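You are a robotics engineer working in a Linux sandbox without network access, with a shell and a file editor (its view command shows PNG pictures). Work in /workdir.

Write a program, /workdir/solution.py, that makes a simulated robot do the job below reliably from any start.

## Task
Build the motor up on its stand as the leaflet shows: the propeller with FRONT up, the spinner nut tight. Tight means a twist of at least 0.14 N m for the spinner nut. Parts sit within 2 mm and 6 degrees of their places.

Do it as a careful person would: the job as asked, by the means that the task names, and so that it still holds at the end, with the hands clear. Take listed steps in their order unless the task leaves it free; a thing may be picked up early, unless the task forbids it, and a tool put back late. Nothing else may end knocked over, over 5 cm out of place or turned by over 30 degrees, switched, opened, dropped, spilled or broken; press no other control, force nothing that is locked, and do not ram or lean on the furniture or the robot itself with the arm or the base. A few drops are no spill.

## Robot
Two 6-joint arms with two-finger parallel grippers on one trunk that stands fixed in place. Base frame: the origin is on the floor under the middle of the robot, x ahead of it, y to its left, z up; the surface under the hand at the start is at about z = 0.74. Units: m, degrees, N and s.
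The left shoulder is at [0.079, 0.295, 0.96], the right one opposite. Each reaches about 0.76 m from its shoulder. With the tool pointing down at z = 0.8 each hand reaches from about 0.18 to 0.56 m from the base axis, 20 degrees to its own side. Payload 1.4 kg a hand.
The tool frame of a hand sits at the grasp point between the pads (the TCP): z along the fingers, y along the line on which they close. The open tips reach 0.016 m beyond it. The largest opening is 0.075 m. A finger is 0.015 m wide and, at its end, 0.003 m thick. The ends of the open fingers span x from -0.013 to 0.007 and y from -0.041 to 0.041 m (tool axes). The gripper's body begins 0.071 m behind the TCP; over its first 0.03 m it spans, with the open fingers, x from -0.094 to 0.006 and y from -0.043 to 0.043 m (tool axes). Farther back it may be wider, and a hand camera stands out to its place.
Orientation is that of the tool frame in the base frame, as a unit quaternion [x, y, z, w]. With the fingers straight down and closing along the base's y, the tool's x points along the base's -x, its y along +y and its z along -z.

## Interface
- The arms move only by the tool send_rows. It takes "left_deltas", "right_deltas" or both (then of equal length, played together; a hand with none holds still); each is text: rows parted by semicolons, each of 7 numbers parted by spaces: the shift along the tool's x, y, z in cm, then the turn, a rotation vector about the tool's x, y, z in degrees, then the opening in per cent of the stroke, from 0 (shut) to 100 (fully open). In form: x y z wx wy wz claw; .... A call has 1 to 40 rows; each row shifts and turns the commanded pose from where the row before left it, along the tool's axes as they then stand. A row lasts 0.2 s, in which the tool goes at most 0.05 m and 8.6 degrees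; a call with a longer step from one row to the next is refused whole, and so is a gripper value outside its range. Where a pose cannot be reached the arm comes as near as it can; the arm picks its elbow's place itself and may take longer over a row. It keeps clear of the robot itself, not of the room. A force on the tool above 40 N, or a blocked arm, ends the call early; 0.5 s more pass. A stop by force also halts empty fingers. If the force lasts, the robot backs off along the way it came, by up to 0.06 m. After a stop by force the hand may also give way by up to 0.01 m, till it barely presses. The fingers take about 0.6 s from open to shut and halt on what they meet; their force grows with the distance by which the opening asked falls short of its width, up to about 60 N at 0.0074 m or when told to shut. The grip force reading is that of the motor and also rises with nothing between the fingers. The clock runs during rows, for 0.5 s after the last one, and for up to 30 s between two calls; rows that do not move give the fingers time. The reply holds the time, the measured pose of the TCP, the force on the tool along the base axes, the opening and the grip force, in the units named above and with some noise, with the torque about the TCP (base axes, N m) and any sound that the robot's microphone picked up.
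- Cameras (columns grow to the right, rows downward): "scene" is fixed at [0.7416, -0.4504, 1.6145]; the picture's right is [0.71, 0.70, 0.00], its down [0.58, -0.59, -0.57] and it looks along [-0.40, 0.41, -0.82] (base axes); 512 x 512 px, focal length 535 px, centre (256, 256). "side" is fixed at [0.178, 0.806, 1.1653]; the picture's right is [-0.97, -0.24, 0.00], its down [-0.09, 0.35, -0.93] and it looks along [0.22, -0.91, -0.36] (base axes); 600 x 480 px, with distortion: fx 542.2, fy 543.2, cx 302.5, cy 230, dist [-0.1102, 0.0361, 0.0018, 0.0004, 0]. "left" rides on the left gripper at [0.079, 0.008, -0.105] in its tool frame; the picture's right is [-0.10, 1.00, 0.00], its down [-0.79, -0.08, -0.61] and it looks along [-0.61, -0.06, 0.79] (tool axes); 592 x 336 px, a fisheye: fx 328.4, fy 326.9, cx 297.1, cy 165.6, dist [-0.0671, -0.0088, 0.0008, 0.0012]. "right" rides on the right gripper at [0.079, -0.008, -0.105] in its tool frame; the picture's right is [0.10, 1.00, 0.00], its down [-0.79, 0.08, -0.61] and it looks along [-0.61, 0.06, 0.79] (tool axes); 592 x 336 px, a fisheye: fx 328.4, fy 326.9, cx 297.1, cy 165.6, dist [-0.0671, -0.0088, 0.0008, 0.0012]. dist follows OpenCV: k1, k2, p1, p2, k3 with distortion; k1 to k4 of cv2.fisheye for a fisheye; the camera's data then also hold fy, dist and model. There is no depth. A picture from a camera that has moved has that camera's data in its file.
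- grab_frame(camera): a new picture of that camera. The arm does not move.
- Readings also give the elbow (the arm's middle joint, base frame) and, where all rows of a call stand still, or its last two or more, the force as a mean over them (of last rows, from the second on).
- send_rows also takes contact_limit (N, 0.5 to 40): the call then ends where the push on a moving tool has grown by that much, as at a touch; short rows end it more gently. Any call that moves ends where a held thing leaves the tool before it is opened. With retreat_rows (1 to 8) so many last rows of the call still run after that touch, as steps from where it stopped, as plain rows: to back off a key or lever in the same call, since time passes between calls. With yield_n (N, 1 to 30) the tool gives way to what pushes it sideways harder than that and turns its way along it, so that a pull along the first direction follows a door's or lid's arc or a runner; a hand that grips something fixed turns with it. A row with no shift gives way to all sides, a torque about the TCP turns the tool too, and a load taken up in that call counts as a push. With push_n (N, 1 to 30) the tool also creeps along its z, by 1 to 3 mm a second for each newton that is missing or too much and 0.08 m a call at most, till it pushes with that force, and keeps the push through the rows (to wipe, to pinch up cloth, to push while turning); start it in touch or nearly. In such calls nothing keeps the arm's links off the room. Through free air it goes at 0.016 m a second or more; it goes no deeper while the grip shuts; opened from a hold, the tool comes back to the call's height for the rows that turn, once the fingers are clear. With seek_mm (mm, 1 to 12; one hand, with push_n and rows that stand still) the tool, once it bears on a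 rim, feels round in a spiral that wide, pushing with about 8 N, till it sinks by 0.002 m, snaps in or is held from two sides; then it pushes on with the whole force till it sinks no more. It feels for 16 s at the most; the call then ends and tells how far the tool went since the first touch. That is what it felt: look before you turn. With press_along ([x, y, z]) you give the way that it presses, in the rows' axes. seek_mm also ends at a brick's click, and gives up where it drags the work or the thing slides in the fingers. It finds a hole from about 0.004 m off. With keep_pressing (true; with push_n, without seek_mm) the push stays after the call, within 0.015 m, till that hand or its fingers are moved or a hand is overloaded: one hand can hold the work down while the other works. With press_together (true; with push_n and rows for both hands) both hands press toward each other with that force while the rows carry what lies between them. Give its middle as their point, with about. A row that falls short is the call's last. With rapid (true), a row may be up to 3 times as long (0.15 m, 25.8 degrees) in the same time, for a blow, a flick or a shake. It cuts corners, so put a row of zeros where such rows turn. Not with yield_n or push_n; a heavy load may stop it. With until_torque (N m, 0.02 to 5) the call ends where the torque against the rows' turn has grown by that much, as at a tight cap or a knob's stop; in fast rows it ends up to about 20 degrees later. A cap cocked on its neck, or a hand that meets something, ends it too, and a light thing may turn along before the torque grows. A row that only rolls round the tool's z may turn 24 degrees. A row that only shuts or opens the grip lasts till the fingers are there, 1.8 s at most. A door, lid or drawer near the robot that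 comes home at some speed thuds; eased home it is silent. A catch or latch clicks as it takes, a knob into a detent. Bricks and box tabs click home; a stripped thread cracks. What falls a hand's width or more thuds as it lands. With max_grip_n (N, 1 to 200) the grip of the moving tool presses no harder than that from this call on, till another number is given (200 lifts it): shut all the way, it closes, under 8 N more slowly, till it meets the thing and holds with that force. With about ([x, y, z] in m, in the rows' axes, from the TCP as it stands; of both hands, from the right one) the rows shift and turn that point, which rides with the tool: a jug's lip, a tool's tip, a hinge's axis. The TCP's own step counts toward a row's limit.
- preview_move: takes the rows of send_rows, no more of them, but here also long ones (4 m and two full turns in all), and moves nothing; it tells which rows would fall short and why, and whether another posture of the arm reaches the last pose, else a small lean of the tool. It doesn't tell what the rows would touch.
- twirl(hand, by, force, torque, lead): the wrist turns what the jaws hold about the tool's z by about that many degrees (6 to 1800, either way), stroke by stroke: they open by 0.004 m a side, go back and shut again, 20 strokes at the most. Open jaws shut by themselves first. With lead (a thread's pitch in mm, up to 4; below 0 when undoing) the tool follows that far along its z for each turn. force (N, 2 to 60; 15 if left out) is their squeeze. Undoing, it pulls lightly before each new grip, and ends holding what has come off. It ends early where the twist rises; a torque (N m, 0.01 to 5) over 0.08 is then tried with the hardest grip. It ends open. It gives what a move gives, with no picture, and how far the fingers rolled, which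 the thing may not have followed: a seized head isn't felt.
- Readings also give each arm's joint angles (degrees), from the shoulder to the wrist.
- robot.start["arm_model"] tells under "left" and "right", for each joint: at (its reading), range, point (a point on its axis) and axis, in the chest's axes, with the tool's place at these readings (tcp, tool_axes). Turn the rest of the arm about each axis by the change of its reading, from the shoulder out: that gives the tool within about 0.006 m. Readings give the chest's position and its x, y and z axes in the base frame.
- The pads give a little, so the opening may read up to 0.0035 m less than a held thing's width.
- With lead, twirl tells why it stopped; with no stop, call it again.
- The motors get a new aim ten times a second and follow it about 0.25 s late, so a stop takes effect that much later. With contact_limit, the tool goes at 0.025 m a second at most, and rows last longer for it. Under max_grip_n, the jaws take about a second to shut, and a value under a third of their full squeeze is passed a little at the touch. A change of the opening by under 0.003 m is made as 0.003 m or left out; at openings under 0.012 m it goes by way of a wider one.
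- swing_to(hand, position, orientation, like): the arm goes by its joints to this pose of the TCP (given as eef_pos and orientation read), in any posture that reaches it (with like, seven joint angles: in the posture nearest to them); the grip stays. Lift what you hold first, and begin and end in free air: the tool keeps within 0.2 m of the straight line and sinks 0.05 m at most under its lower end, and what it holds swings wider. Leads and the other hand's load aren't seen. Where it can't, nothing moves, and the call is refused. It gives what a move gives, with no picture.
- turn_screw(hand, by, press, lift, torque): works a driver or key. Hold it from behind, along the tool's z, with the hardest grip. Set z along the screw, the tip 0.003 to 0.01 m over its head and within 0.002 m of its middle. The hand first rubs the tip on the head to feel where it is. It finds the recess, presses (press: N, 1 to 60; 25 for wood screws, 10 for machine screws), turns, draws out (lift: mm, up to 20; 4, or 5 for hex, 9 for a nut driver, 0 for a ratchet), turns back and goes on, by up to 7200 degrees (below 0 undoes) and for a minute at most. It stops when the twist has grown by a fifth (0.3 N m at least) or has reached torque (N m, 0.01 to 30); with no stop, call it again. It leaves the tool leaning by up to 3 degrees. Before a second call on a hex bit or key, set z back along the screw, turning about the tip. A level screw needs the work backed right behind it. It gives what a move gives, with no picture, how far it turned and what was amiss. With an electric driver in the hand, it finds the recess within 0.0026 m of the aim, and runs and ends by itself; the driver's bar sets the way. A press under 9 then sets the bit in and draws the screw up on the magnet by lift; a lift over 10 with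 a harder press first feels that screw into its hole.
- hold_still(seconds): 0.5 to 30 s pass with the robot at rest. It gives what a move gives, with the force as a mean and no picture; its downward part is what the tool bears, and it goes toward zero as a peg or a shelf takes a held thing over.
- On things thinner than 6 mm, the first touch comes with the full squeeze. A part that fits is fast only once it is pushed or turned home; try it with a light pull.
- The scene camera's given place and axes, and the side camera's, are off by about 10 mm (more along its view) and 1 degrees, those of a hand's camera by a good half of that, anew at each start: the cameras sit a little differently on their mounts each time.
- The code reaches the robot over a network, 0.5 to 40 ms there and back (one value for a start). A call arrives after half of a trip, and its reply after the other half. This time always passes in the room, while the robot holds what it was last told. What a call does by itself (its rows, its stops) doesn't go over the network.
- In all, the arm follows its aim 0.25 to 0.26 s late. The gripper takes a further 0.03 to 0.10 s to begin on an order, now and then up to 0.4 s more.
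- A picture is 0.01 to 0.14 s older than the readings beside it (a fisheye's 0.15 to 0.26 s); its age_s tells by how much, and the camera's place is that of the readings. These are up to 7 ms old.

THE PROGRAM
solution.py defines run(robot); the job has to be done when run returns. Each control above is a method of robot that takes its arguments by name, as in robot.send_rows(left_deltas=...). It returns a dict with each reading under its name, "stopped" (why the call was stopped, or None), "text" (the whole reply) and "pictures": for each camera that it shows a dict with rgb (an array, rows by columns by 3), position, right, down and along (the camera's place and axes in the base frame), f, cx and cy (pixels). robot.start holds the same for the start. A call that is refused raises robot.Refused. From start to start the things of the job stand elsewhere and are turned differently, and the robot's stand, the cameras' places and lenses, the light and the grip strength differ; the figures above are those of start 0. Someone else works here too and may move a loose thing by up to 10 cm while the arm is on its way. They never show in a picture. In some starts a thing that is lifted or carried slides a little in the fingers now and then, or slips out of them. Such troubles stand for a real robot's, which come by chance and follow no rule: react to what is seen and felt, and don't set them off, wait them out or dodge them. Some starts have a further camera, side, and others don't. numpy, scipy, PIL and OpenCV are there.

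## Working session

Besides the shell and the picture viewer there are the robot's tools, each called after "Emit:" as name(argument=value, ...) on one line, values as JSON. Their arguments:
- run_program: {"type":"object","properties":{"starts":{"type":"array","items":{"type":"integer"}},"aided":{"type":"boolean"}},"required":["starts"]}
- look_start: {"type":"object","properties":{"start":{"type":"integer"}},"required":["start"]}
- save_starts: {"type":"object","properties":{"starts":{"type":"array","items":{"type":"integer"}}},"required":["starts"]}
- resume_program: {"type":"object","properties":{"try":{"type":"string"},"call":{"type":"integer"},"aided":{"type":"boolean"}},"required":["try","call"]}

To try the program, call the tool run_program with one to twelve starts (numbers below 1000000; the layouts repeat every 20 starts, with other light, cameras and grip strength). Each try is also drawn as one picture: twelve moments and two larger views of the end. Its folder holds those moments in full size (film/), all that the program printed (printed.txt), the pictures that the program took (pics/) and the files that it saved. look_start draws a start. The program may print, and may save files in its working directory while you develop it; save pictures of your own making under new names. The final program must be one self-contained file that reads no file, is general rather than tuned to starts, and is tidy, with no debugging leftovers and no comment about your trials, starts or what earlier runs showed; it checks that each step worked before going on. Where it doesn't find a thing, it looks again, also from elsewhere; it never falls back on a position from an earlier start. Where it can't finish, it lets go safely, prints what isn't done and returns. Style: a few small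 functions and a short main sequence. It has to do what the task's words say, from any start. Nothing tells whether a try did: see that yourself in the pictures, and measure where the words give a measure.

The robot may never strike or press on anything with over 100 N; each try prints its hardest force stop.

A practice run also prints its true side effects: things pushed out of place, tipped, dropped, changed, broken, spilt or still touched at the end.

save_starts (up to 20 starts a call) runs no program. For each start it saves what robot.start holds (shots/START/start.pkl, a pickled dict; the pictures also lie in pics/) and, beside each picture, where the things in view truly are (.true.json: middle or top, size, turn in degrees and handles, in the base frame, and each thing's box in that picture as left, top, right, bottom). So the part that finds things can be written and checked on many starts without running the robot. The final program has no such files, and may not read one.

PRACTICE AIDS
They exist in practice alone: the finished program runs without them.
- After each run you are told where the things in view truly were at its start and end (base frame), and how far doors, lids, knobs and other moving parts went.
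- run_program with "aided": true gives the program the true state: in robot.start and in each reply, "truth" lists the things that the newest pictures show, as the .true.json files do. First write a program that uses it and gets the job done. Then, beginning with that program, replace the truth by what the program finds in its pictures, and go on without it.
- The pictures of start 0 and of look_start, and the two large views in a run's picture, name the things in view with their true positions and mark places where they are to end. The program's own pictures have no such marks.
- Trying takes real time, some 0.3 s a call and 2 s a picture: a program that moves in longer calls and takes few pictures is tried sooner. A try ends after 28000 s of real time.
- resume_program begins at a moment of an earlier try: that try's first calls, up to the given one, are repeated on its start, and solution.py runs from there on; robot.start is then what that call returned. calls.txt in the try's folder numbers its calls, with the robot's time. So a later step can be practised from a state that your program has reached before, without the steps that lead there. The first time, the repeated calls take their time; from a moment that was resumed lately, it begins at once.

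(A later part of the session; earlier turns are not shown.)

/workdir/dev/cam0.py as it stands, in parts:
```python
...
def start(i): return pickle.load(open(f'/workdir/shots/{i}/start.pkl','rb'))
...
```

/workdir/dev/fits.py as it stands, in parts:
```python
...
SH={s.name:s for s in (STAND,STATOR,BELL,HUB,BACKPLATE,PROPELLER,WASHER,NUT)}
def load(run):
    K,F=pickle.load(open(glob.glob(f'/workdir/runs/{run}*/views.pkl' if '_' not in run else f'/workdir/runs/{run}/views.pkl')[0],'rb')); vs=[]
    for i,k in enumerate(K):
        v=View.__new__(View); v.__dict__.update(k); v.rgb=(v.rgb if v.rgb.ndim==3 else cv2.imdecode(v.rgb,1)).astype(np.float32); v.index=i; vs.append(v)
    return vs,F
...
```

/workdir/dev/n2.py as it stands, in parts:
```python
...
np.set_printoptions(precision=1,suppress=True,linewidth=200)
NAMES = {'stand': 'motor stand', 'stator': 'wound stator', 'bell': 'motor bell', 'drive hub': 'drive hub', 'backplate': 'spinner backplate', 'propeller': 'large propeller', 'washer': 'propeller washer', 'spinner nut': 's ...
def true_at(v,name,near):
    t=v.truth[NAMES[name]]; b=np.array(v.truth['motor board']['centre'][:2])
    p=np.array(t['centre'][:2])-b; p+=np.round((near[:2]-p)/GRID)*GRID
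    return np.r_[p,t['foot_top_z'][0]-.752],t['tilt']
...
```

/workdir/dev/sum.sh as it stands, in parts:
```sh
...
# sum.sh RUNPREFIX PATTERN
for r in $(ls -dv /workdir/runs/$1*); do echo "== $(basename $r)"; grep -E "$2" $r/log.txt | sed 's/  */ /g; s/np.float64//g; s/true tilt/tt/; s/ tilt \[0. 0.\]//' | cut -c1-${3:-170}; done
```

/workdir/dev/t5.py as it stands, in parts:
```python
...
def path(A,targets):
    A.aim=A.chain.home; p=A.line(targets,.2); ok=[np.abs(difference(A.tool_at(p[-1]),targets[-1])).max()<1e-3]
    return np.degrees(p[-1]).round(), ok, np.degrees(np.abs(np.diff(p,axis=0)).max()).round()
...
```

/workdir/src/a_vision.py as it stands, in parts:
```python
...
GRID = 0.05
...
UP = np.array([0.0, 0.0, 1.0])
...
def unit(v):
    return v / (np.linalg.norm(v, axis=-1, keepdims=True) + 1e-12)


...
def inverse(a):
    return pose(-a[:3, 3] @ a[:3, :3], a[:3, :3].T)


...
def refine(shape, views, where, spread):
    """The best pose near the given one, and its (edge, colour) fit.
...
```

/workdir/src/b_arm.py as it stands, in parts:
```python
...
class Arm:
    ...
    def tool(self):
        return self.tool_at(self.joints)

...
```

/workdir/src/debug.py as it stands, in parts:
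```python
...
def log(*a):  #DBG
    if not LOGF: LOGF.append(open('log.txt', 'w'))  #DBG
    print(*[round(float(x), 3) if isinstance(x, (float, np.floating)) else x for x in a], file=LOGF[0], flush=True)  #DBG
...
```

```bash
cd /workdir && ls runs/022_start7 runs/022_start7/film; for s in 2 7 11; do echo == $s; grep -n -B7 -A6 -m1 TROUBLE runs/022_start$s/log.txt | sed 's/  */ /g' | cut -c1-210; done
```

```text
runs/022_start7:
calls.txt
film
film.png
log.txt
pics
printed.txt
solution.py
views.pkl

runs/022_start7/film:
00_0s.png
01_62s.png
02_86s.png
03_130s.png
04_187s.png
05_238s.png
06_332s.png
07_414s.png
08_575s.png
09_800s.png
10_892s.png
11_1000s.png
== 2
118- t 150.9 l 3 grip {'max_grip_n': 50} at [495.18 156.77 26.21] err [-0.06 -0.45 0.49 -0.11 0.03 0.03] F [-2.11, 1.03, -0.07] M [-0.05, -0.05, -0.03] w 49.5 49.9 
119- grid left (2177, np.float64(0.92)) miss [ 0.28 0.16 -0.16 -0.05 0.13 -0.05] sd [0.12 0.12 0.13]
120- view 23
121- FIT gripped bell [23] [498.2 156.2 0. ] tilt [0. 0.] fit [0.82 0.77] ERR [0.2 0.2 0. ] true tilt 0 yaw -21.0
122-held [ 3.96 0.35 25.94] 49.5
123- t 153.9 l 6 move at [495.17 156.75 57.34] err [-0.24 -0.18 1.26 -0.08 -0.05 -0.09] F [0.19, -0.14, -1.3] M [0.02, 0.02, -0.01] w 6.5 45.7 ['stopped in row 6 (left hand): the held thing left the tool; the c
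124-STOPPED ['chest position: [0.0, 0.0001, 0.9602]', 'chest axes: [[1.0, 0.0, 0.0], [0.0, 1.0, 0.0], [0.0, 0.0, 1.0]]', 'stopped in row 6 (left hand): the held thing left the tool; the commanded pose is now th
125:TROUBLE stopped in row 6 (left hand): the held thing left the tool; the commanded pose is now the measured one
126- grid left (1871, np.float64(0.96)) miss [ 0.01 -0.32 0.12 -0.07 0.03 0.05] sd [0.18 0.14 0.16]
127- view 24
128-true (array([0.49, 0.16, 0. ]), 0, -20.0)
129- t 155.7 l 6 move at [492.26 158.41 80.09] err [-2.9 1.98 -7.38 0.21 0.91 0.16] F [1.35, -0.43, -3.86] M [0.0, -0.03, 0.04] w 6.5 52.8 
130- t 158.6 l 12 move at [493.17 156.32 56.39] err [-2.25 -0.61 0.31 0.3 0.54 0.14] F [1.61, -0.3, 4.84] M [-0.01, 0.15, 0.0] w 6.5 52.6 
131- t 161.4 l 11 wiggle at [495.76 156.44 56.68] err [ 0.35 -0.49 10.6 -0.09 -0.3 0.16] F [0.41, -0.15, 4.03] M [0.03, 0.12, 0.05] w 6.3 51.8 
== 7
136- grid left (2349, np.float64(0.89)) miss [-0.2 -1.05 0.32 0.06 -0.1 -0.04] sd [0.13 0.12 0.13]
137- view 27
138- FIT gripped bell [27] [479.1 210.6 0. ] tilt [0. 0.] fit [0.82 0.5 ] ERR [0.1 0.6 0. ] true tilt 0 yaw -88.0
139-held [ 4.23 -0.05 26.27] 49.3
140- t 175.8 l 6 move at [472.93 213.91 51.74] err [-3.46 2.68 -4.72 0.34 0.97 0.26] F [0.02, -0.74, -3.72] M [-0.02, -0.04, -0.01] w 49.3 51.1 
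141- t 177.2 l 21 move at [474.13 213.86 163.11] err [115.55 311.52 24.66 0.77 0.6 39.96] F [-1.4, -0.3, -1.6] M [-0.08, -0.06, -0.03] w 0.0 36.8 ['stopped in row 5 (left hand): the held thing left the tool; th
142-STOPPED ['chest position: [-0.0001, 0.0, 0.9599]', 'chest axes: [[1.0, 0.0, 0.0], [0.0, 1.0, 0.0], [0.0, 0.0, 1.0]]', 'stopped in row 5 (left hand): the held thing left the tool; the commanded pose is now t
143:TROUBLE stopped in row 5 (left hand): the held thing left the tool; the commanded pose is now the measured one
144- grid left (1370, np.float64(0.96)) miss [ 0.91 -0.5 -4.29 -0.19 0.09 -0.11] sd [0.66 0.34 0.47]
145- view 28
146-true (array([0.47, 0.21, 0. ]), 0, -86.0)
147- t 180.0 l 11 wiggle at [474.19 212.69 159.76] err [-0.5 -0.4 -0.21 -0.08 0.14 -0.26] F [0.25, -0.03, -0.31] M [0.01, -0.02, 0.01] w 0.0 36.8 
148- t 181.3 l 3 grip at [474.18 212.69 159.76] err [-0.5 -0.4 -0.21 -0.06 0.13 -0.15] F [-2.99, 0.8, -1.11] M [0.0, -0.05, -0.05] w 16.0 0.0 
149- t 182.8 l 5 move at [472.65 212.64 188.84] err [-1.54 -0.05 -0.93 -0.05 0.28 -0.31] F [-0.36, 0.11, -2.15] M [-0.03, -0.02, 0.06] w 16.0 0.0 
== 11
115- FIT leaning bell [20, 21] [544.9 281.1 -1.1] tilt [0. 0.] fit [0.76 0.67] ERR [ 0.9 0.1 -1.1] true tilt 0 yaw 165.0
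116-GRIP bell left 15 -3.801 -3.801 room 0.062
117- t 151.0 l 9 move at [538.39 279.73 52.92] err [-2.95 -1.84 -4.79 -0.49 0.68 -0.06] F [-5.34, 0.06, 0.25] M [0.04, 0.04, 0.04] w 74.8 0.1 
118- t 153.7 l 11 wiggle at [543.29 278.68 59.25] err [ 1.95 -2.89 1.53 -0.59 -0.57 -0.04] F [0.97, 0.08, -0.84] M [-0.03, 0.01, 0.01] w 74.8 0.0 
119- grid left (2392, np.float64(0.88)) miss [ 0.14 -1.23 1.41 0.02 -0.21 -0.1 ] sd [0.15 0.14 0.13]
120- view 22
121- FIT ready bell [22] [542.8 275.8 0. ] tilt [0. 0.] fit [ 0.1 -0.01] ERR [-47.2 55.8 0. ] true tilt 0 yaw 172.0
122:TROUBLE the bell has moved
123- grid left (2190, np.float64(0.88)) miss [-0.02 0. -0. -0.01 -0.07 -0. ] sd [0.15 0.14 0.14]
124- view 23
125-true (array([0.59, 0.22, 0. ]), 0, 172.0)
126- t 157.1 l 11 wiggle at [543.76 277.47 61.04] err [ 0.28 0. 0.39 0.03 0.02 -0.1 ] F [-4.5, 0.61, -1.65] M [0.01, -0.02, 0.0] w 74.8 0.0 
127- t 158.2 l 3 grip at [543.76 277.47 61.14] err [ 0.28 0. 0.49 0.03 0.01 -0.1 ] F [-2.49, 0.4, -1.0] M [0.0, -0.02, 0.01] w 74.8 0.0 
128- t 159.9 l 6 move at [544.53 277.92 92.48] err [ 0.77 0.45 1.34 0.01 0.03 -0.04] F [1.09, -0.16, -1.91] M [-0.02, -0.01, 0.04] w 74.8 0.1 
```

View /workdir/start0/pics/000_scene.png

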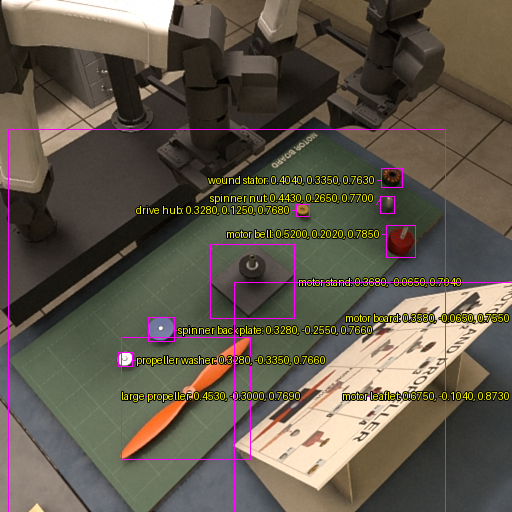

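```bash
cd /workdir && grep -l "left the tool" runs/*/log.txt runs/*/printed.txt 2>/dev/null | cut -d/ -f2 | sort -u | tr '\n' ' '; echo; for f in $(grep -l "left the tool" runs/*/log.txt); do echo $f; grep -B5 -m1 "left the tool" $f | grep -E "GRIP|gripped|left the tool" | sed 's/  */ /g' | cut -c1-200 | tail -2; done; for r in $(ls -d runs/* | cut -d/ -f2 | cut -d_ -f1 | sort -u); do echo -n "$r:$(ls -d runs/${r}_* | wc -l):$(cat runs/${r}_*/log.txt 2>/dev/null | grep -c 'FIT gripped') "; done
```

```text
010_start0 017_start4 022_start2 022_start7 
runs/010_start0/log.txt
 FIT gripped propeller [40] [ 448.02 -283.58 9.42] tilt [-2.21 0.64] fit [0.78 0.84]
 t 249.6 r 8 move at [ 447.39 -286.48 44.84] err [ 2.47 -2.02 -18.83 -0.44 -0.41 -0.02] F [-0.2, -1.32, 0.11] M [-0.08, -0.07, 0.02] w 0.0 0.1 ['stopped in row 8 (right hand): the held thing left the 
runs/017_start4/log.txt
 t 768.1 l 4 move at [360.04 3.27 137.38] err [-2.75 -0.2 0.01 -0.24 0.7 0.11] F [-4.88, 3.03, 0.08] M [-0.01, -0.03, 0.02] w 24.6 34.5 ['stopped in row 4 (right hand): the held thing left the tool; t
runs/022_start2/log.txt
 FIT gripped bell [23] [498.2 156.2 0. ] tilt [0. 0.] fit [0.82 0.77] ERR [0.2 0.2 0. ] true tilt 0 yaw -21.0
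 t 153.9 l 6 move at [495.17 156.75 57.34] err [-0.24 -0.18 1.26 -0.08 -0.05 -0.09] F [0.19, -0.14, -1.3] M [0.02, 0.02, -0.01] w 6.5 45.7 ['stopped in row 6 (left hand): the held thing left the tool;
runs/022_start7/log.txt
 FIT gripped bell [27] [479.1 210.6 0. ] tilt [0. 0.] fit [0.82 0.5 ] ERR [0.1 0.6 0. ] true tilt 0 yaw -88.0
 t 177.2 l 21 move at [474.13 213.86 163.11] err [115.55 311.52 24.66 0.77 0.6 39.96] F [-1.4, -0.3, -1.6] M [-0.08, -0.06, -0.03] w 0.0 36.8 ['stopped in row 5 (left hand): the held thing left the to
002:1:0 003:1:0 004:1:0 005:2:0 006:1:0 007:2:0 008:2:0 009:2:0 010:2:11 011:1:3 012:1:0 013:1:0 014:1:0 015:1:0 016:1:0 017:1:0 018:12:0 019:3:8 020:1:0 021:1:0 022:12:91 
```

```bash
cd /workdir && for s in 0 5 10; do echo == $s; awk '/SEAT spinner nut/{p=1} p{print}' runs/022_start$s/log.txt | grep -E "FIT (find|locate|leaning|ready)|TROUBLE|GRIP" | sed 's/  */ /g; s/np.float64//g; s/true tilt/tt/; s/ tilt \[0. 0.\]//; s/spinner nut//' | cut -c1-150 | head -14; done
```

```text
== 0
 FIT locate  [83, 84] [409.3 283.7 0. ] fit [0.14 0. ] ERR [-22.7 520.7 7. ] tt 99 yaw 47.0
 FIT leaning  [83, 84] [409.2 280.6 7.8] tilt [-17. 4.] fit [0.24 0. ] ERR [-22.8 517.6 14.8] tt 99 yaw 47.0
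 FIT find  [85, 86, 89, 91, 92] [ 439.4 -239.7 0. ] fit [0.34 0.73] ERR [ 7.4 -2.7 7. ] tt 99 yaw 47.0
 FIT locate  [93, 94] [ 438.8 -239.2 0. ] fit [0.41 0.82] ERR [ 6.8 -2.2 7. ] tt 99 yaw 47.0
 FIT leaning  [93, 94] [ 443.6 -240.6 -0.7] tilt [-11. 3.] fit [0.45 0.81] ERR [11.6 -3.6 6.3] tt 99 yaw 47.0
GRIP  right 15 7.056 7.056 room 0.075
 FIT ready  [95] [ 437.4 -240.8 0. ] fit [0.45 0.67] ERR [ 5.4 -3.8 7. ] tt 99 yaw 47.0
 FIT locate  [101, 102] [ 449.3 -238.4 0. ] fit [0.05 0. ] ERR [ 114.3 -434.4 4. ] tt 99 yaw 116.0
 FIT leaning  [101, 102] [ 455.6 -232.1 13.2] tilt [-26. 1.] fit [0.2 0. ] ERR [ 120.6 -428.1 17.2] tt 99 yaw 116.0
 FIT find  [106, 107, 108] [333.3 190.2 0. ] fit [0.28 0.55] ERR [-1.7 -5.8 4. ] tt 99 yaw 116.0
 FIT locate  [111, 112] [333.4 194.2 0. ] fit [0.22 0.63] ERR [-1.6 -1.8 4. ] tt 99 yaw 116.0
 FIT leaning  [111, 112] [339.2 193.8 4. ] tilt [-29. 12.] fit [0.44 0.72] ERR [ 4.2 -2.2 8. ] tt 99 yaw 116.0
GRIP  left 15 -68.855 -23.855 room 0.041
 FIT ready  [113] [342.4 188.8 4. ] tilt [-29. 12.] fit [0.1 0.6] ERR [ 7.4 -7.2 8. ] tt 99 yaw 116.0
== 5
 FIT locate  [68, 69] [432.4 283.3 0. ] fit [0.06 0. ] ERR [207.4 287.3 8. ] tt 99 yaw -69.0
 FIT leaning  [68, 69] [419.7 287.1 -10. ] tilt [32. 0.] fit [0.17 0. ] ERR [194.7 291.1 -2. ] tt 99 yaw -69.0
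 FIT find  [74] [187.9 290.4 0. ] fit [0.38 0.43] ERR [-37.1 294.4 8. ] tt 99 yaw -69.0
 FIT find  [70, 74] [216.5 -3.9 0. ] fit [0.27 0.53] ERR [-8.5 0.1 8. ] tt 99 yaw -69.0
 FIT locate  [86, 87] [222.6 -2.7 0. ] fit [0.23 0.63] ERR [-2.4 1.3 8. ] tt 99 yaw -69.0
 FIT leaning  [86, 87] [223.2 0.5 6.8] tilt [ -7. -32.] fit [0.45 0.68] ERR [-1.8 4.5 14.8] tt 99 yaw -69.0
GRIP  right 15 89.719 59.719 room -0.035
 FIT ready  [88] [221.5 2.6 6.8] tilt [ -7. -32.] fit [0.16 0.5 ] ERR [-3.5 6.6 14.8] tt 99 yaw -69.0
TROUBLE the  has moved
 FIT locate  [92, 93] [223.8 3.1 6.8] tilt [ -7. -32.] fit [0.27 0.7 ] ERR [-1.2 7.1 14.8] tt 99 yaw -69.0
 FIT leaning  [92, 93] [230.9 3.4 2.2] tilt [-22. -28.] fit [0.49 0.68] ERR [ 5.9 7.4 10.2] tt 99 yaw -69.0
GRIP  right 15 73.818 58.818 room -0.055
 FIT ready  [94] [230. 3.7 2.2] tilt [-22. -28.] fit [0.41 0.77] ERR [ 5. 7.7 10.2] tt 99 yaw -69.0
TROUBLE the fingers missed the 
== 10
 FIT locate  [69, 70] [425.4 416.7 0. ] fit [0.12 0. ] ERR [-45.6 288.7 6. ] tt 99 yaw -106.0
 FIT leaning  [69, 70] [433.4 415.3 -11.7] tilt [-3. -6.] fit [0.25 0. ] ERR [-37.6 287.3 -5.7] tt 99 yaw -106.0
 FIT find  [71, 72, 73, 74, 75, 76, 78] [478.4 126.6 0. ] fit [0.26 0.57] ERR [ 7.4 -1.4 6. ] tt 99 yaw -106.0
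 FIT locate  [79, 80] [477.7 128.3 0. ] fit [0.29 0.35] ERR [6.7 0.3 6. ] tt 99 yaw -106.0
 FIT leaning  [79, 80] [473.7 128.2 13.1] tilt [-3. 20.] fit [0.45 0.45] ERR [ 2.7 0.2 19.1] tt 99 yaw -106.0
GRIP  left 15 -24.447 -24.447 room 0.02
 FIT ready  [81] [469.9 129.4 13.1] tilt [-3. 20.] fit [0.34 0.84] ERR [-1.1 1.4 19.1] tt 99 yaw -106.0
 FIT locate  [89, 90] [471.6 128.5 13.1] tilt [-3. 20.] fit [0.39 0.73] ERR [ 0.6 0.5 19.1] tt 99 yaw -106.0
 FIT leaning  [89, 90] [476.8 121.6 -0.2] tilt [ 4. 15.] fit [0.57 0.89] ERR [ 5.8 -6.4 5.8] tt 99 yaw -106.0
GRIP  left 15 -25.034 -25.034 room 0.02
 FIT ready  [91] [475.3 122.9 -0.2] tilt [ 4. 15.] fit [0.49 0.77] ERR [ 4.3 -5.1 5.8] tt 99 yaw -106.0
 FIT locate  [98, 99] [476. 122.9 -0.2] tilt [ 4. 15.] fit [0.13 0. ] ERR [111. 21.9 -9.2] tt 99 yaw -127.0
 FIT leaning  [98, 99] [473. 133.8 -10.5] tilt [28. 16.] fit [0.2 0. ] ERR [108. 32.8 -19.5] tt 99 yaw -127.0
 FIT find  [100, 101, 103, 104, 107] [314.9 -92.6 0. ] fit [0.3 0.32] ERR [ -50.1 -193.6 -9. ] tt 99 yaw -127.0
```

```bash
cd /workdir && cat > dev/n3.py <<'E'
import sys,re; sys.path.insert(0,'/workdir/dev')
from n2 import *
R={}
for r in sorted(glob.glob('/workdir/runs/022_*')):
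    vs,F=load(r.split('/')[-1]); held=None
    for tag,name,idx,w,f in F:
        if tag=='ready': ready=w
        if tag=='gripped':
            v=vs[idx[0]]; held=inverse(v.grippers[0][0])@ready; held[1,3]=0
            if true_at(v,name,w[:3,3])[1]>30: held=None
        if tag=='assumed' and held is not None:
            v=vs[idx[0]]; tool=v.grippers[0][0]; a=tool@held; p,tilt=true_at(v,name,a[:3,3]); held=None
            f0=refine(SH[name],[v],a,(0,0,0))[1]; w,f=refine(SH[name],[v],a,(0,3,0))
            y=tool[:3,1]; x=unit(np.cross(y,UP)); A=np.array([x,y,UP])
            row=np.r_[A@(a[:3,3]-p)*1e3,(w-a)[2,3]*1e3,(w[2,3]-p[2])*1e3,f0[0]*100,f[0]*100,tilt]
            R.setdefault(name,[]).append(row)
            if abs(row[2])>1.5 or abs(row[3])>1.3 or np.hypot(*row[:2])>1.6 or tilt>2: print(r[-7:],name,row)
for n,a in R.items():
    a=np.array(a); a=a[np.abs(a[:,2])<10]; print(n,len(a),'assumed err xyz | slid, err z | f0 f tilt'); print(' mean',a.mean(0)); print(' sd  ',a.std(0)); print(' min ',a.min(0))
E
OMP_NUM_THREADS=1 python3 dev/n3.py
```

```text
_start0 stator [-1.2  0.   5.4 -4.9  0.5  6.  56.9  0. ]
start10 bell [-0.4  0.7  3.  -1.8  1.1 45.8 62.8  1. ]
start10 washer [ 0.5 -0.  -0.1  1.   0.9 58.1 49.8  3. ]
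start11 bell [-5.9  0.7  4.6 -0.1  4.5 73.1 73.2 11. ]
start11 drive hub [-1.7 -0.3  1.6 -0.1  1.5 82.7 83.   0. ]
start11 propeller [ 1.2  0.4  2.2  0.1  2.3 62.  62.3  1. ]
start12 stator [ 0.8  0.4  0.5 -1.6 -1.1 24.  60.4  0. ]
start12 washer [ 0.8  0.   0.6  1.2  1.8 54.3 59.3  5. ]
start14 washer [ 0.2  0.4  0.8  1.4  2.2 48.5 47.7  5. ]
start19 washer [-0.4 -0.3  0.5  1.4  1.9 49.  55.7  3. ]
start19 spinner nut [ 1.6  0.3  6.  -0.6  5.4 65.8 72.8  0. ]
_start2 bell [ 11.1  -0.4  31.7 -15.2  16.6  -8.4   5.4   0. ]
_start2 washer [-0.1  0.3  0.1  1.3  1.4 50.3 57.1  4. ]
_start3 stator [ 0.4  0.6  1.5 -1.9 -0.4 21.9 61.4  0. ]
_start3 spinner nut [-1.7  0.5  0.5  0.   0.5 77.3 77.5  1. ]
_start5 washer [ 0.2 -0.1  0.8  1.2  2.  58.3 59.8  4. ]
_start7 washer [-1.1  0.3 -0.2  2.1  1.9 16.1 50.9  4. ]
stator 12 assumed err xyz | slid, err z | f0 f tilt
 mean [-0.4  0.3  1.3 -0.7  0.6 45.6 56.4  0.8]
 sd   [ 0.6  0.4  1.3  1.4  0.7 17.   3.   0.6]
 min  [-1.3 -0.4  0.3 -4.9 -1.1  6.  52.7  0. ]
bell 12 assumed err xyz | slid, err z | f0 f tilt
 mean [-1.   0.3  1.3 -0.2  1.1 66.3 68.6  1.8]
 sd   [1.5 0.4 1.2 0.5 1.1 7.  3.  2.8]
 min  [-5.9 -0.5 -0.1 -1.8  0.1 45.8 62.8  1. ]
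drive hub 12 assumed err xyz | slid, err z | f0 f tilt
 mean [-0.5  0.4  0.4  0.2  0.6 77.3 80.3  0.5]
 sd   [0.5 0.4 0.5 0.3 0.5 4.4 3.4 0.5]
 min  [-1.7 -0.3 -0.2 -0.2 -0.1 65.6 74.3  0. ]
backplate 12 assumed err xyz | slid, err z | f0 f tilt
 mean [-0.   0.2  0.3  0.2  0.5 72.6 76.1  0.9]
 sd   [0.4 0.4 0.3 0.3 0.4 5.2 3.5 0.5]
 min  [-0.8 -0.5 -0.1 -0.4 -0.4 65.1 68.3  0. ]
propeller 12 assumed err xyz | slid, err z | f0 f tilt
 mean [ 0.3  0.3  0.6  0.2  0.8 48.6 52.4  0.6]
 sd   [0.5 0.3 0.7 0.3 0.7 7.5 4.8 0.5]
 min  [-0.3 -0.5 -0.9 -0.1 -0.2 32.7 44.8  0. ]
washer 12 assumed err xyz | slid, err z | f0 f tilt
 mean [ 0.1  0.1  0.3  1.   1.3 55.1 57.6  2.8]
 sd   [ 0.5  0.2  0.4  0.5  0.6 14.   7.5  1.6]
 min  [-1.1 -0.3 -0.2  0.3  0.5 16.1 47.7  0. ]
spinner nut 14 assumed err xyz | slid, err z | f0 f tilt
 mean [-0.3  0.3  0.8 -0.5  0.4 68.8 73.7  0.3]
 sd   [1.  0.4 1.5 0.3 1.4 6.9 5.6 0.5]
 min  [-1.7 -0.6 -0.1 -1.  -0.7 54.6 65.8  0. ]
```

```bash
cd /workdir && grep -n -B12 -A22 -m1 "FIT assumed bell" runs/022_start11/log.txt | sed 's/  */ /g; s/np.float64//' | cut -c1-190; echo; grep -n -B6 -A16 -m1 "FIT assumed spinner" runs/022_start19/log.txt | sed 's/  */ /g; s/np.float64//' | cut -c1-170; grep -c "NO GRID" runs/022_*/log.txt
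```

```text
198- t 255.5 l 11 wiggle at [587.61 221.61 27.33] err [ 2.42 0.51 2.12 0.02 -0.12 0.02] F [-1.63, 0.02, 0.11] M [0.0, 0.0, 0.04] w 75.0 0.1 
199- t 258.2 l 11 wiggle at [583.5 219.89 24.72] err [-1.69 -1.21 -0.49 -0.25 -0.03 0.06] F [-3.27, 0.38, 0.05] M [-0.02, -0.03, 0.01] w 75.0 0.0 
200- t 259.4 l 3 grip {'max_grip_n': 50} at [583.59 220.8 24.91] err [-1.6 -0.3 -0.3 0.02 0.21 0.06] F [-1.94, 0.14, 0.66] M [0.03, -0.03, 0.0] w 49.6 51.6 
201- grid left (1735, (0.89)) miss [ 1.78 -1.56 1.6 -0.1 -1.02 -0.13] sd [0.13 0.12 0.13]
202- view 39
203- FIT gripped bell [39] [589.7 218.5 0. ] tilt [0. 0.] fit [0.76 0.69] ERR [0.7 0.5 0. ] true tilt 0 yaw 172.0
204-held [ 6.17 -0.08 26.08] 49.6
205- t 261.5 l 6 move at [579.55 219.03 42.63] err [ -5.94 -0.24 -13.83 0.33 1.9 -0.12] F [2.69, -0.13, -3.45] M [0.0, -0.01, -0.04] w 49.6 51.9 
206- t 265.1 l 15 move at [441.2 106.6 121.64] err [-15.42 4.72 -16.82 1.11 3.05 -0.17] F [-3.78, 2.85, -1.36] M [-0.01, -0.06, 0.01] w 49.6 51.9 
207- t 267.8 l 11 wiggle at [418.56 121.53 110.39] err [-37.61 19.44 -20.07 4.61 9.19 -0.14] F [-9.05, 4.66, -2.69] M [0.01, 0.07, 0.01] w 49.6 52.4 
208- grid left (2743, (0.92)) miss [ 3.93 0.44 0.97 0.14 -0.3 -0.08] sd [0.21 0.18 0.16]
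209- view 40
210: FIT assumed bell [40] [421.8 122.3 84.6] tilt [ 9. -5.] fit [0.73 0.69] ERR [-5.2 3.3 4.6] true tilt 11 yaw 155.0
211- FIT carried bell [40] [421.8 122.3 84.5] tilt [ 9. -5.] fit [0.73 0.69] ERR [-5.2 3.3 4.5] true tilt 11 yaw 155.0
212- FIT free bell [40] [421.7 122.3 84.4] tilt [10. -5.] fit [0.77 0.68] ERR [-5.3 3.3 4.4] true tilt 11 yaw 155.0
213-SLID bell -0.089 49.6
214- t 272.5 l 12 wiggle at [434.47 113.9 112.13] err [-22.83 12.38 -0.41 2.75 4.98 -0.1 ] F [-7.13, 4.0, 2.06] M [0.07, 0.16, -0.05] w 49.6 51.7 
215- t 275.2 l 11 wiggle at [436.24 112.61 112.54] err [-21.06 11.09 -0. 2.68 4.69 0.26] F [-9.21, 5.09, 5.47] M [0.12, 0.23, -0.04] w 49.6 51.7 
216- t 277.9 l 11 wiggle at [439.06 111.02 113.54] err [-18.23 9.5 0.99 2.05 4.32 -0.06] F [-14.19, 7.68, 8.22] M [0.11, 0.23, -0.05] w 49.6 51.9 
217- t 280.7 l 11 wiggle at [544.66 55.56 150.12] err [ 87.36 -45.97 37.57 -10.87 -20.9 -0.03] F [1.51, -0.33, -2.05] M [-0.01, 0.06, -0.01] w 49.6 51.9 
218- t 283.4 l 11 wiggle at [461.85 99.32 112.57] err [ 4.55 -2.2 0.02 -0.53 -0.86 -0.26] F [2.6, -1.45, -1.48] M [0.02, 0.05, -0.01] w 49.6 51.3 
219- t 286.1 l 11 wiggle at [455.66 101.92 111.98] err [-1.64 0.4 -0.57 0.16 0.07 0.12] F [0.39, -0.11, -1.93] M [0.04, 0.03, 0.02] w 49.6 51.9 
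220- t 288.9 l 11 wiggle at [457.24 101.8 113.88] err [-0.06 0.27 1.33 0.02 -0.05 -0.12] F [-4.38, 2.2, -2.82] M [0.03, 0.0, 0.0] w 49.6 52.2 
221- grid left (2068, (0.94)) miss [ 0.63 -0.95 -0.26 -0.23 0.1 0.05] sd [0.27 0.25 0.16]
222- view 41
223-land 1.033 0.625 [ 2.01 -0.51 5.08]
224- t 291.5 l 10 land at [459.96 100.2 103.01] err [ 4.9 -1.84 4.71 -0.34 -1.21 0.12] F [-2.1, 0.6, -0.6] M [0.03, 0.05, 0.01] w 49.6 52.1 
225-ENTER bell [ 3.56 0. -5.57]
226- t 294.6 l 13 wiggle at [459.54 100.17 100.73] err [ 2.93 -1.71 15.18 -0.65 -1.17 0.04] F [-4.12, 2.09, 4.6] M [-0.09, -0.14, -0.03] w 49.6 52.2 
227-DOWN [ 4.01 -0.25 15.29]
228- t 297.3 l 11 wiggle at [459.16 101.17 99.96] err [ 2.56 -0.71 14.41 -0.49 -1.09 0.13] F [-6.48, 2.86, 7.19] M [-0.08, -0.19, 0.03] w 49.6 52.1 
229-DOWN [ 3.16 0.54 14.5 ]
230- t 300.3 l 12 wiggle at [459.23 100.25 100.98] err [ 0.07 -0.92 1.03 -0.06 -0.04 0.01] F [-2.56, 1.65, -0.35] M [-0.08, 0.0, -0.02] w 49.6 52.4 
231- t 301.6 l 3 grip at [459.72 99.86 101.24] err [ 0.56 -1.31 1.29 -0.13 -0.17 -0.01] F [-1.14, 0.65, -0.69] M [-0.01, 0.05, 0.02] w 65.5 0.2 
232- t 303.3 l 6 move at [464.28 96.29 135.85] err [ 4.56 -3.56 4.6 -0.66 -1.08 -0.12] F [-0.71, 0.66, -2.09] M [-0.04, -0.03, -0.02] w 65.5 0.0 

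400-held [ 6.2 0.35 19.27] 24.6
401- t 467.6 l 6 move at [480.28 231.8 47.52] err [-0.29 0.67 -2.67 -0.09 0.37 0.09] F [-0.2, -0.49, -3.26] M [0.03, -0.1, 0.04] w 24.6 48.3 
402- t 472.1 l 20 move at [408.41 -99.83 174.99] err [ 0.43 -2.8 -2.57 -0.19 -0.15 -0.21] F [-6.3, 7.41, -3.22] M [-0.06, -0.03, 0.05] w 24.6 48.3 
403- t 474.9 l 11 wiggle at [409.14 -97.07 166.4 ] err [ 0.12 1.14 -1.8 0.49 0.14 0.17] F [0.14, -0.16, -0.28] M [0.01, 0.04, 0.02] w 24.6 48.5 
404- grid left (1702, (0.93)) miss [ 1.59 1.1 3.54 -0.53 -0.51 0.14] sd [0.55 0.38 0.34]
405- view 65
406: FIT assumed spinner nut [65] [412.5 -97.4 150. ] tilt [-0. 0.] fit [0.55 0.03] ERR [-0.5 1.6 6. ] true tilt 0 yaw -129.0
407- FIT carried spinner nut [65] [412.5 -97.4 149.9] tilt [-0. 0.] fit [0.54 0.04] ERR [-0.5 1.6 5.9] true tilt 0 yaw -129.0
408- FIT free spinner nut [65] [ 415. -101.5 147.9] tilt [ 3. -2.] fit [0.81 0.01] ERR [ 2. -2.5 3.9] true tilt 0 yaw -129.0
409-SLID spinner nut -0.147 24.6
410- t 478.4 l 13 wiggle at [ 410.26 -100.2 151.04] err [ 0.61 -1.26 0.7 -0.24 -0.15 -0.08] F [1.44, -0.87, 0.73] M [-0.03, -0.01, -0.04] w 24.6 48.5 
411- t 481.1 l 11 wiggle at [409.55 -98.19 150.31] err [-0.1 0.75 -0.02 0.06 0.07 -0.1 ] F [1.78, -2.48, 1.39] M [0.05, 0.04, 0.01] w 24.6 49.1 
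412- t 483.8 l 11 wiggle at [409.24 -98.68 150.36] err [-0.41 0.26 0.03 0.22 0.39 -0.26] F [-4.25, 5.1, -3.54] M [-0.08, -0.03, -0.04] w 24.6 48.8 
413- grid left (1783, (0.9)) miss [-0.34 1.46 -4.77 0.3 0.44 -0.05] sd [0.5 0.32 0.26]
414- view 66
415- t 486.6 l 11 wiggle at [408.42 -96.91 146.46] err [-1.22 2.02 -3.88 0.45 0.48 0.05] F [-6.98, 7.68, -4.67] M [-0.07, -0.06, 0.02] w 24.6 48.4 
416- t 489.3 l 11 wiggle at [408.93 -97.2 146.04] err [-0.71 1.73 -4.29 0.46 0.33 -0.03] F [3.7, -4.76, 0.0] M [0.04, 0.01, 0.02] w 24.6 49.0 
417- t 492.0 l 11 wiggle at [408.39 -97.65 154.2 ] err [-1.26 1.29 3.87 0.32 0.24 0.01] F [-5.05, 6.61, -4.26] M [-0.03, -0.02, -0.02] w 24.6 48.5 
418- t 494.7 l 11 wiggle at [408.93 -97.42 147.21] err [-0.71 1.51 -3.13 0.39 0.17 0.06] F [-0.23, 0.74, -2.18] M [0.02, 0.05, 0.03] w 24.6 48.8 
419- t 497.4 l 11 wiggle at [409.34 -97.91 146.14] err [-0.31 1.03 -4.2 0.47 0.31 -0.05] F [3.14, -3.65, 0.32] M [0.08, 0.05, 0.01] w 24.6 48.5 
420- grid left (1765, (0.91)) miss [-0.82 0.34 -1.03 0.07 -0.02 -0.09] sd [0.49 0.31 0.26]
421- view 67
422-land 1.122 1.18 [-1.29 0.15 -1.15]
runs/022_start0/log.txt:0
runs/022_start1/log.txt:2
runs/022_start10/log.txt:0
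runs/022_start11/log.txt:0
runs/022_start12/log.txt:4
runs/022_start14/log.txt:0
runs/022_start16/log.txt:0
runs/022_start19/log.txt:1
runs/022_start2/log.txt:0
runs/022_start3/log.txt:0
runs/022_start5/log.txt:2
runs/022_start7/log.txt:0
```

```bash
cd /workdir && cat > dev/big.py <<'E'
import re,sys,glob,numpy as np
for f in sorted(glob.glob(f'/workdir/runs/{sys.argv[1]}*/log.txt')):
    last=''
    for i,l in enumerate(open(f),1):
        if l.startswith(('GRIP','ENTER','SLID','DOWN','SEAT','TWIST','held','land','TROUBLE','YAWS')): last=' '.join(l.split()[:2])[:14]
        m=re.match(r'\s+t (\S+) (\w) (\d+) (\w+).*at \[(.*?)\] err \[(.*?)\] F \[(.*?)\]',l)
        if m:
            e=np.array(m[6].split(),float); F=np.array(m[7].split(','),float)
            if np.linalg.norm(e[:3])>float(sys.argv[2]) or np.linalg.norm(F)>float(sys.argv[3]): print(f.split('/')[-2][4:],i,last,'|',m[2],m[3],m[4],np.array(m[5].split(),float).round().astype(int),e.round().astype(int),F.round().astype(int))
E
python3 dev/big.py 022 15 15 | cut -c1-130 | head -70; sed -n 185,199p runs/022_start11/log.txt | sed 's/  */ /g; s/np.float64//' | cut -c1-170
```

```text
start0 507 SLID spinner | l 11 wiggle [363 -64 165] [ 0 -9 13 -2 -1  0] [-1  1 -1]
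start1 124 held [ | l 6 move [584  76  42] [ -6   4 -14   1   2   0] [-1  0 -4]
start10 505 GRIP spinner | l 3 grip [487 131  42] [21 -7 10 -2 -4  3] [4 0 4]
start10 510 held [26.14 | l 8 move [499 127  76] [13 -7  3 -3 -1  3] [ 4 -2  0]
start10 511 held [26.14 | l 12 move [380  83 171] [  5  -9 -14  -1   1  -1] [ 3 -3 -1]
start10 537 DOWN [-1.58 | l 3 grip [361 102 150] [-14   9  -3   2   3   0] [ 1 -1  1]
start10 538 DOWN [-1.58 | l 6 move [344 112 177] [-17  11  -3   2   4   0] [ 0  0 -2]
start10 539 DOWN [-1.58 | l 3 move [328 123 185] [-16  10  -1   2   4   0] [-2  1 -1]
start10 540 DOWN [-1.58 | l 6 move [346 111 200] [-16  11  -6   3   4   0] [-6  3 -2]
start10 541 DOWN [-1.58 | l 8 move [338 124 229] [-13   7  -5   3   4   0] [ 4 -3  2]
start10 544 DOWN [-1.58 | l 11 move [329 112 229] [-13   7  -5   3   5   0] [-2  3 -2]
start10 549 SEAT spinner | l 13 move [452 151 194] [-16   9 -12   2   5   0] [-8  3 -3]
start10 550 SEAT spinner | l 7 move [435 168 107] [-22  13 -13   2   5   0] [ 6 -3  0]
start10 553 SEAT spinner | l 11 move [429 154 110] [-22  13 -10   2   4   0] [-2  2  0]
start10 559 GRIP spinner | l 10 move [449 152  49] [-29  13 -12   2   4   0] [1 0 2]
start10 560 GRIP spinner | l 11 wiggle [449 154  48] [-30  15 -12   2   5   0] [-1  0  0]
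start10 573 held [ | l 7 move [464 137  29] [-15   5 -23   1   4   0] [ 2  0 -3]
start10 574 held [ | l 12 move [356 100 162] [ -9  -2 -18   1   4   0] [ 3 -2  1]
start10 575 held [ | l 11 wiggle [356 103 157] [ -8   0 -15   1   4   0] [-3  1 -2]
start11 205 held [ | l 6 move [580 219  43] [ -6   0 -14   0   2   0] [ 3  0 -3]
start11 206 held [ | l 15 move [441 107 122] [-15   5 -17   1   3   0] [-4  3 -1]
start11 207 held [ | l 11 wiggle [419 122 110] [-38  19 -20   5   9   0] [-9  5 -3]
start11 214 SLID bell | l 12 wiggle [434 114 112] [-23  12   0   3   5   0] [-7  4  2]
start11 215 SLID bell | l 11 wiggle [436 113 113] [-21  11   0   3   5   0] [-9  5  5]
start11 216 SLID bell | l 11 wiggle [439 111 114] [-18  10   1   2   4   0] [-14   8   8]
start11 217 SLID bell | l 11 wiggle [545  56 150] [ 87 -46  38 -11 -21   0] [ 2  0 -2]
start11 226 ENTER bell | l 13 wiggle [460 100 101] [ 3 -2 15 -1 -1  0] [-4  2  5]
start12 730 TWIST 27 | l 29 move [377  25 192] [  57 -340  -14  -26  -27  -77] [-4  4 -2]
start12 731 TWIST 27 | r 7 move [343 -69 164] [-11 -16 -19  -4   3  -1] [ 1 -1 -6]
start12 732 TWIST 27 | r 8 move [321 -89 206] [-21 -35 -20  -8   5   0] [-6 -9 -6]
start12 735 TWIST 27 | r 11 move [ 372 -103  209] [ 20 -37 -17  -8  -4  -4] [ 3 -7 -7]
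start14 750 TWIST 26 | l 28 move [365  79 193] [  46 -283  -13  -22  -24  -70] [-5  5 -2]
start14 751 TWIST 26 | r 7 move [341 -25 158] [-14 -21 -25  -6   4  -1] [ 2 -1 -7]
start14 752 TWIST 26 | r 9 move [328 -46 195] [-15 -41 -31  -7   1   4] [ -4 -10  -7]
start14 755 TWIST 26 | r 11 move [376 -52 202] [ 23 -35 -24  -6  -7   0] [ 2 -8 -8]
start14 760 SEAT spinner | r 17 move [ 324 -325  179] [ 31  -1 -27   2  -5   5] [4 0 0]
start16 56 GRIP stator | l 14 move [242 356  96] [-18   2  47   0   0 -80] [ 2  2 -1]
start16 57 GRIP stator | l 11 wiggle [242 356  96] [-18   2  47   0   0 -80] [1 2 0]
start16 61 GRIP stator | l 13 wiggle [242 356  96] [-18   2  74   0   0 -80] [1 1 1]
start16 62 GRIP stator | l 11 wiggle [242 356  96] [-18   2  74   0   0 -80] [1 1 0]
start16 63 GRIP stator | l 11 wiggle [242 356  96] [-18   2  74   0   0 -80] [1 2 0]
start19 70 held [ | l 21 move [404 -93 120] [ -3   3 -15   2   1   0] [ 7 -8  0]
start19 149 DOWN [-0.11 | l 5 move [ 412 -100  204] [ 4 -3 18 -2 -2  0] [0 1 0]
start19 430 DOWN [-2.29 | l 3 move [ 418 -112  205] [ 5 -7 14 -3 -2  0] [ 3 -3  0]
start19 441 SEAT spinner | l 7 move [447 -22 134] [  9 -10  14  -3  -2   0] [0 0 2]
start19 444 SEAT spinner | l 5 move [435 -58 102] [  7 -12  12  -2  -2   0] [-1  1  2]
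start19 445 SEAT spinner | l 11 wiggle [433 -60 101] [  7 -10  12  -2  -2   0] [0 0 0]
start19 625 TWIST 27 | l 28 move [429 -23 195] [ 115 -386  -11  -23  -33  -68] [-5  6 -2]
start19 626 TWIST 27 | r 7 move [ 392 -118  166] [-12 -15 -17  -3   4  -2] [ 0 -3 -6]
start19 627 TWIST 27 | r 9 move [ 371 -132  211] [-21 -31 -15  -8   6  -1] [-7 -8 -7]
start19 630 TWIST 27 | r 11 move [ 416 -153  212] [ 16 -38 -14  -8  -1  -5] [-1 -9 -8]
start2 142 SLID bell | l 5 move [496 156  56] [ -3   2 -23   1   1   0] [ 0  0 -3]
start2 143 SLID bell | l 6 move [495 157 159] [ -1   1 -26   0   1   0] [-4  1 -2]
start2 144 SLID bell | l 11 move [355 -49 186] [ -3  -1 -20   0   1  -1] [-4  4 -2]
start2 145 SLID bell | l 7 move [356 -33 179] [  0  -1 -21   0   1   0] [ 4 -5  1]
start2 148 SLID bell | l 11 move [343 -43 182] [ -1   0 -18   0   1   0] [-2  3 -1]
start2 153 SEAT bell | l 15 move [496 159 185] [  1   1 -21   1   1   0] [-2  2 -1]
start2 154 SEAT bell | l 7 move [484 171 119] [ -1   1 -22   1   1   0] [ 4 -2  0]
start2 157 SEAT bell | l 11 move [478 153 121] [ -2  -1 -20   0   1   0] [-3  2  0]
start2 163 GRIP bell | l 9 move [486 157  40] [ -2  -2 -18   0   1   0] [0 0 1]
start2 164 GRIP bell | l 11 wiggle [487 160  39] [ -2   1 -19   0   1   0] [ 2 -1  0]
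start5 490 GRIP spinner | r 11 move [216 -36  96] [ 0  1 39  0  0  0] [-2  0  3]
start5 491 GRIP spinner | r 11 wiggle [218 -37  97] [ 1  1 40  1 -1  0] [ 0  1 -1]
start5 499 TROUBLE the | r 15 wiggle [218 -35  78] [  1   3 -19   1  -1   0] [ 1 -2  4]
start5 500 TROUBLE the | r 3 grip [219 -35  77] [  1   2 -19   1  -1   0] [1 0 2]
start5 501 TROUBLE the | r 4 move [218 -35  86] [  0   0 -21   0   0   0] [ 1  0 -3]
start5 502 TROUBLE the | r 5 move [218 -35 159] [  0   0 -22   0   0   0] [ 0 -1 -2]
start5 503 TROUBLE the | r 18 move [362 -51 183] [  0  -2 -23   0   0   0] [-5 -3 -2]
start5 504 TROUBLE the | r 8 move [342 -54 211] [ -1   0 -23   0   0   0] [4 2 2]
start5 507 TROUBLE the | r 11 move [352 -66 210] [ -1   0 -24   0   0   0] [-3 -1 -1]
 t 239.7 l 11 move at [562.93 213.21 141.12] err [ 3.14 1.51 4.82 -0.1 -0.77 0.26] F [-5.04, 1.81, -0.49] M [-0.02, -0.04, -0.04] w 75.0 0.1 
 grid left (919, (0.93)) miss [-1.2 2.64 1.09 -0.01 -0.16 0.09] sd [0.93 0.44 0.25]
 view 37
 FIT locate bell [36, 37] [590.4 219.9 0. ] tilt [0. 0.] fit [0.7 0.67] ERR [ 0.4 -0.1 0. ] true tilt 0 yaw 172.0
 FIT leaning bell [36, 37] [591. 219.8 -1. ] tilt [-0. -0.] fit [0.71 0.67] ERR [ 1. -0.2 -1. ] true tilt 0 yaw 172.0
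GRIP bell left 22 -9.661 -9.661 room 0.044
 t 243.6 l 10 move at [582. 223.72 55.27] err [-3.35 3. -1.94 0.16 0.62 0.03] F [-7.92, 0.73, -0.1] M [0.0, -0.01, 0.03] w 75.0 0.0 
 t 246.3 l 11 wiggle at [587.31 222.32 59.69] err [ 1.95 1.6 2.48 0.02 -0.16 -0.02] F [-5.26, 1.1, -0.48] M [0.04, -0.02, 0.01] w 75.0 0.1 
 grid left (1605, (0.89)) miss [-6.21 1.05 -0.11 0.01 -0.24 0.03] sd [0.19 0.15 0.14]
 view 38
 FIT ready bell [38] [590.2 220.2 0. ] tilt [0. 0.] fit [0.73 0.66] ERR [0.2 0.2 0. ] true tilt 0 yaw 172.0
 t 250.0 l 14 wiggle at [585.45 219.5 27.09] err [ 0.26 -1.6 1.88 -0.06 -0.34 0.18] F [-2.73, 0.9, -0.28] M [-0.01, -0.01, 0.01] w 75.0 0.2 
 t 252.8 l 11 wiggle at [585.76 221.47 26.64] err [ 0.57 0.37 1.43 -0.02 -0.17 -0.14] F [-8.01, 1.56, -0.31] M [0.0, -0.05, -0.01] w 75.0 0.0 
 t 255.5 l 11 wiggle at [587.61 221.61 27.33] err [ 2.42 0.51 2.12 0.02 -0.12 0.02] F [-1.63, 0.02, 0.11] M [0.0, 0.0, 0.04] w 75.0 0.1 
 t 258.2 l 11 wiggle at [583.5 219.89 24.72] err [-1.69 -1.21 -0.49 -0.25 -0.03 0.06] F [-3.27, 0.38, 0.05] M [-0.02, -0.03, 0.01] w 75.0 0.0 
```

```bash
cd /workdir && grep -nE "^ *[0-9]+" runs/022_start11/calls.txt | awk '/25[0-9]\.[0-9]|26[0-9]\.[0-9]/' | cut -c1-700 | head -12; python3 - <<'E'
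import pickle
s=pickle.load(open('/workdir/shots/0/start.pkl','rb'))
print(s['arm_model']['left']['range'])
E
sed -n 50,70p runs/022_start16/log.txt | sed 's/  */ /g; s/np.float64//' | cut -c1-420
```

```text
110:110 250.0 s send_rows
111:111 252.8 s send_rows
112:112 255.5 s send_rows
113:113 258.2 s send_rows
114:114 259.4 s send_rows
115:115 259.4 s grab_frame
116:116 261.5 s send_rows
117:117 265.1 s send_rows
118:118 267.8 s send_rows
119:119 267.9 s grab_frame
[[-148.0, 173.0], [-88.0, 118.0], [0.0, 0.0], [2.0, 175.0], [-88.0, 88.0], [2.0, 178.0], [-118.0, 118.0]]
 t 64.4 l 11 move at [242.15 355.12 96.06] err [ -3.03 8.97 0.69 -0.09 -0.27 -30.26] F [2.3, 2.3, -0.1] M [-0.02, 0.04, -0.02] w 74.9 0.1 ["left hand out of reach, approached as far as the arm can: row 5 (row 5: the arm would meet the robot's body; short by 0.002 m and 5.0 degrees)"]
 grid left (2393, (0.91)) miss [-0.3 0.67 0.19 -0.08 -0.16 0.17] sd [0.2 0.19 0.19]
 view 13
 FIT locate stator [12, 13] [260.1 357.3 0. ] tilt [0. 0.] fit [0.6 0.49] ERR [0.1 0.3 0. ] true tilt 0 yaw 119.0
 FIT leaning stator [12, 13] [260.7 356.8 -1.4] tilt [1. 1.] fit [0.61 0.49] ERR [ 0.7 -0.2 -1.4] true tilt 0 yaw 119.0
GRIP stator left 15 87.051 12.051 room 0.006
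 t 66.9 l 14 move at [241.76 356.33 96.34] err [-18.17 2.23 46.93 0.21 -0.22 -79.74] F [1.7, 1.6, -1.0] M [-0.07, 0.04, -0.05] w 63.7 0.1 ["left hand out of reach, approached as far as the arm can: row 1 (row 1: the arm would meet the robot's body; short by 0.004 m and 6.0 degrees)"]
 t 67.7 l 11 wiggle at [241.76 356.33 96.34] err [-18.17 2.23 46.93 0.21 -0.22 -79.74] F [1.0, 1.8, 0.3] M [-0.03, 0.02, -0.06] w 63.7 0.0 ["left hand out of reach, approached as far as the arm can: row 1 (row 1: the arm would meet the robot's body; short by 0.008 m and 3.0 degrees)"]
 grid left (2263, (0.9)) miss [ 0.05 0.19 -0.23 -0.13 0.02 -0.06] sd [0.22 0.2 0.19]
 view 14
 FIT ready stator [14] [260.1 357.3 0. ] tilt [0. 0.] fit [0.62 0.49] ERR [0.1 0.3 0. ] true tilt 0 yaw 119.0
 t 68.7 l 13 wiggle at [241.73 356.3 96.19] err [-18.18 2.22 74.48 0.14 -0.27 -79.78] F [1.1, 1.4, 0.6] M [-0.08, 0.03, -0.04] w 63.7 0.0 ["left hand out of reach, approached as far as the arm can: row 1 (row 1: the arm would meet the robot's body; short by 0.006 m and 8.0 degrees)"]
 t 69.5 l 11 wiggle at [241.73 356.11 96.19] err [-18.18 2.03 74.48 0.13 -0.26 -79.75] F [0.7, 0.9, -0.4] M [-0.03, 0.05, -0.08] w 63.7 0.0 ["left hand out of reach, approached as far as the arm can: row 1 (row 1: the arm would meet the robot's body; short by 0.008 m and 8.0 degrees)"]
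 t 70.2 l 11 wiggle at [241.73 356.11 96.19] err [-18.18 2.03 74.48 0.13 -0.26 -79.75] F [0.9, 2.3, 0.2] M [-0.05, 0.01, -0.04] w 63.7 0.0 ["left hand out of reach, approached as far as the arm can: row 1 (row 1: the arm would meet the robot's body; short by 0.008 m and 8.0 degrees)"]
 t 72.9 l 11 wiggle at [259.37 354.68 20.35] err [-0.54 0.59 -1.36 -0.25 -0.27 0.43] F [-3.1, 1.5, 0.7] M [-0.09, 0.02, -0.02] w 63.7 0.0 
 t 74.0 l 3 grip {'max_grip_n': 50} at [259.86 354.23 21.38] err [-0.05 0.15 -0.34 -0.1 -0.03 0.22] F [-2.42, 1.67, 0.27] M [-0.08, -0.04, -0.01] w 39.7 47.2 
 grid left (1919, (0.92)) miss [ 0.84 -0. -0.33 0.06 -0.16 -0.1 ] sd [0.12 0.12 0.14]
 view 15
 FIT gripped stator [15] [261. 357.3 0. ] tilt [0. 0.] fit [0.57 0.19] ERR [0. 0.3 0. ] true tilt 0 yaw 119.0
held [ 2.47 -0.1 21.19] 39.7
 t 76.0 l 6 move at [261.3 353.95 50.81] err [ 0.6 -0.26 -0.3 0.08 -0.03 0.52] F [-0.1, 1.13, -3.8] M [-0.01, -0.05, -0.02] w 39.7 47.9 
```

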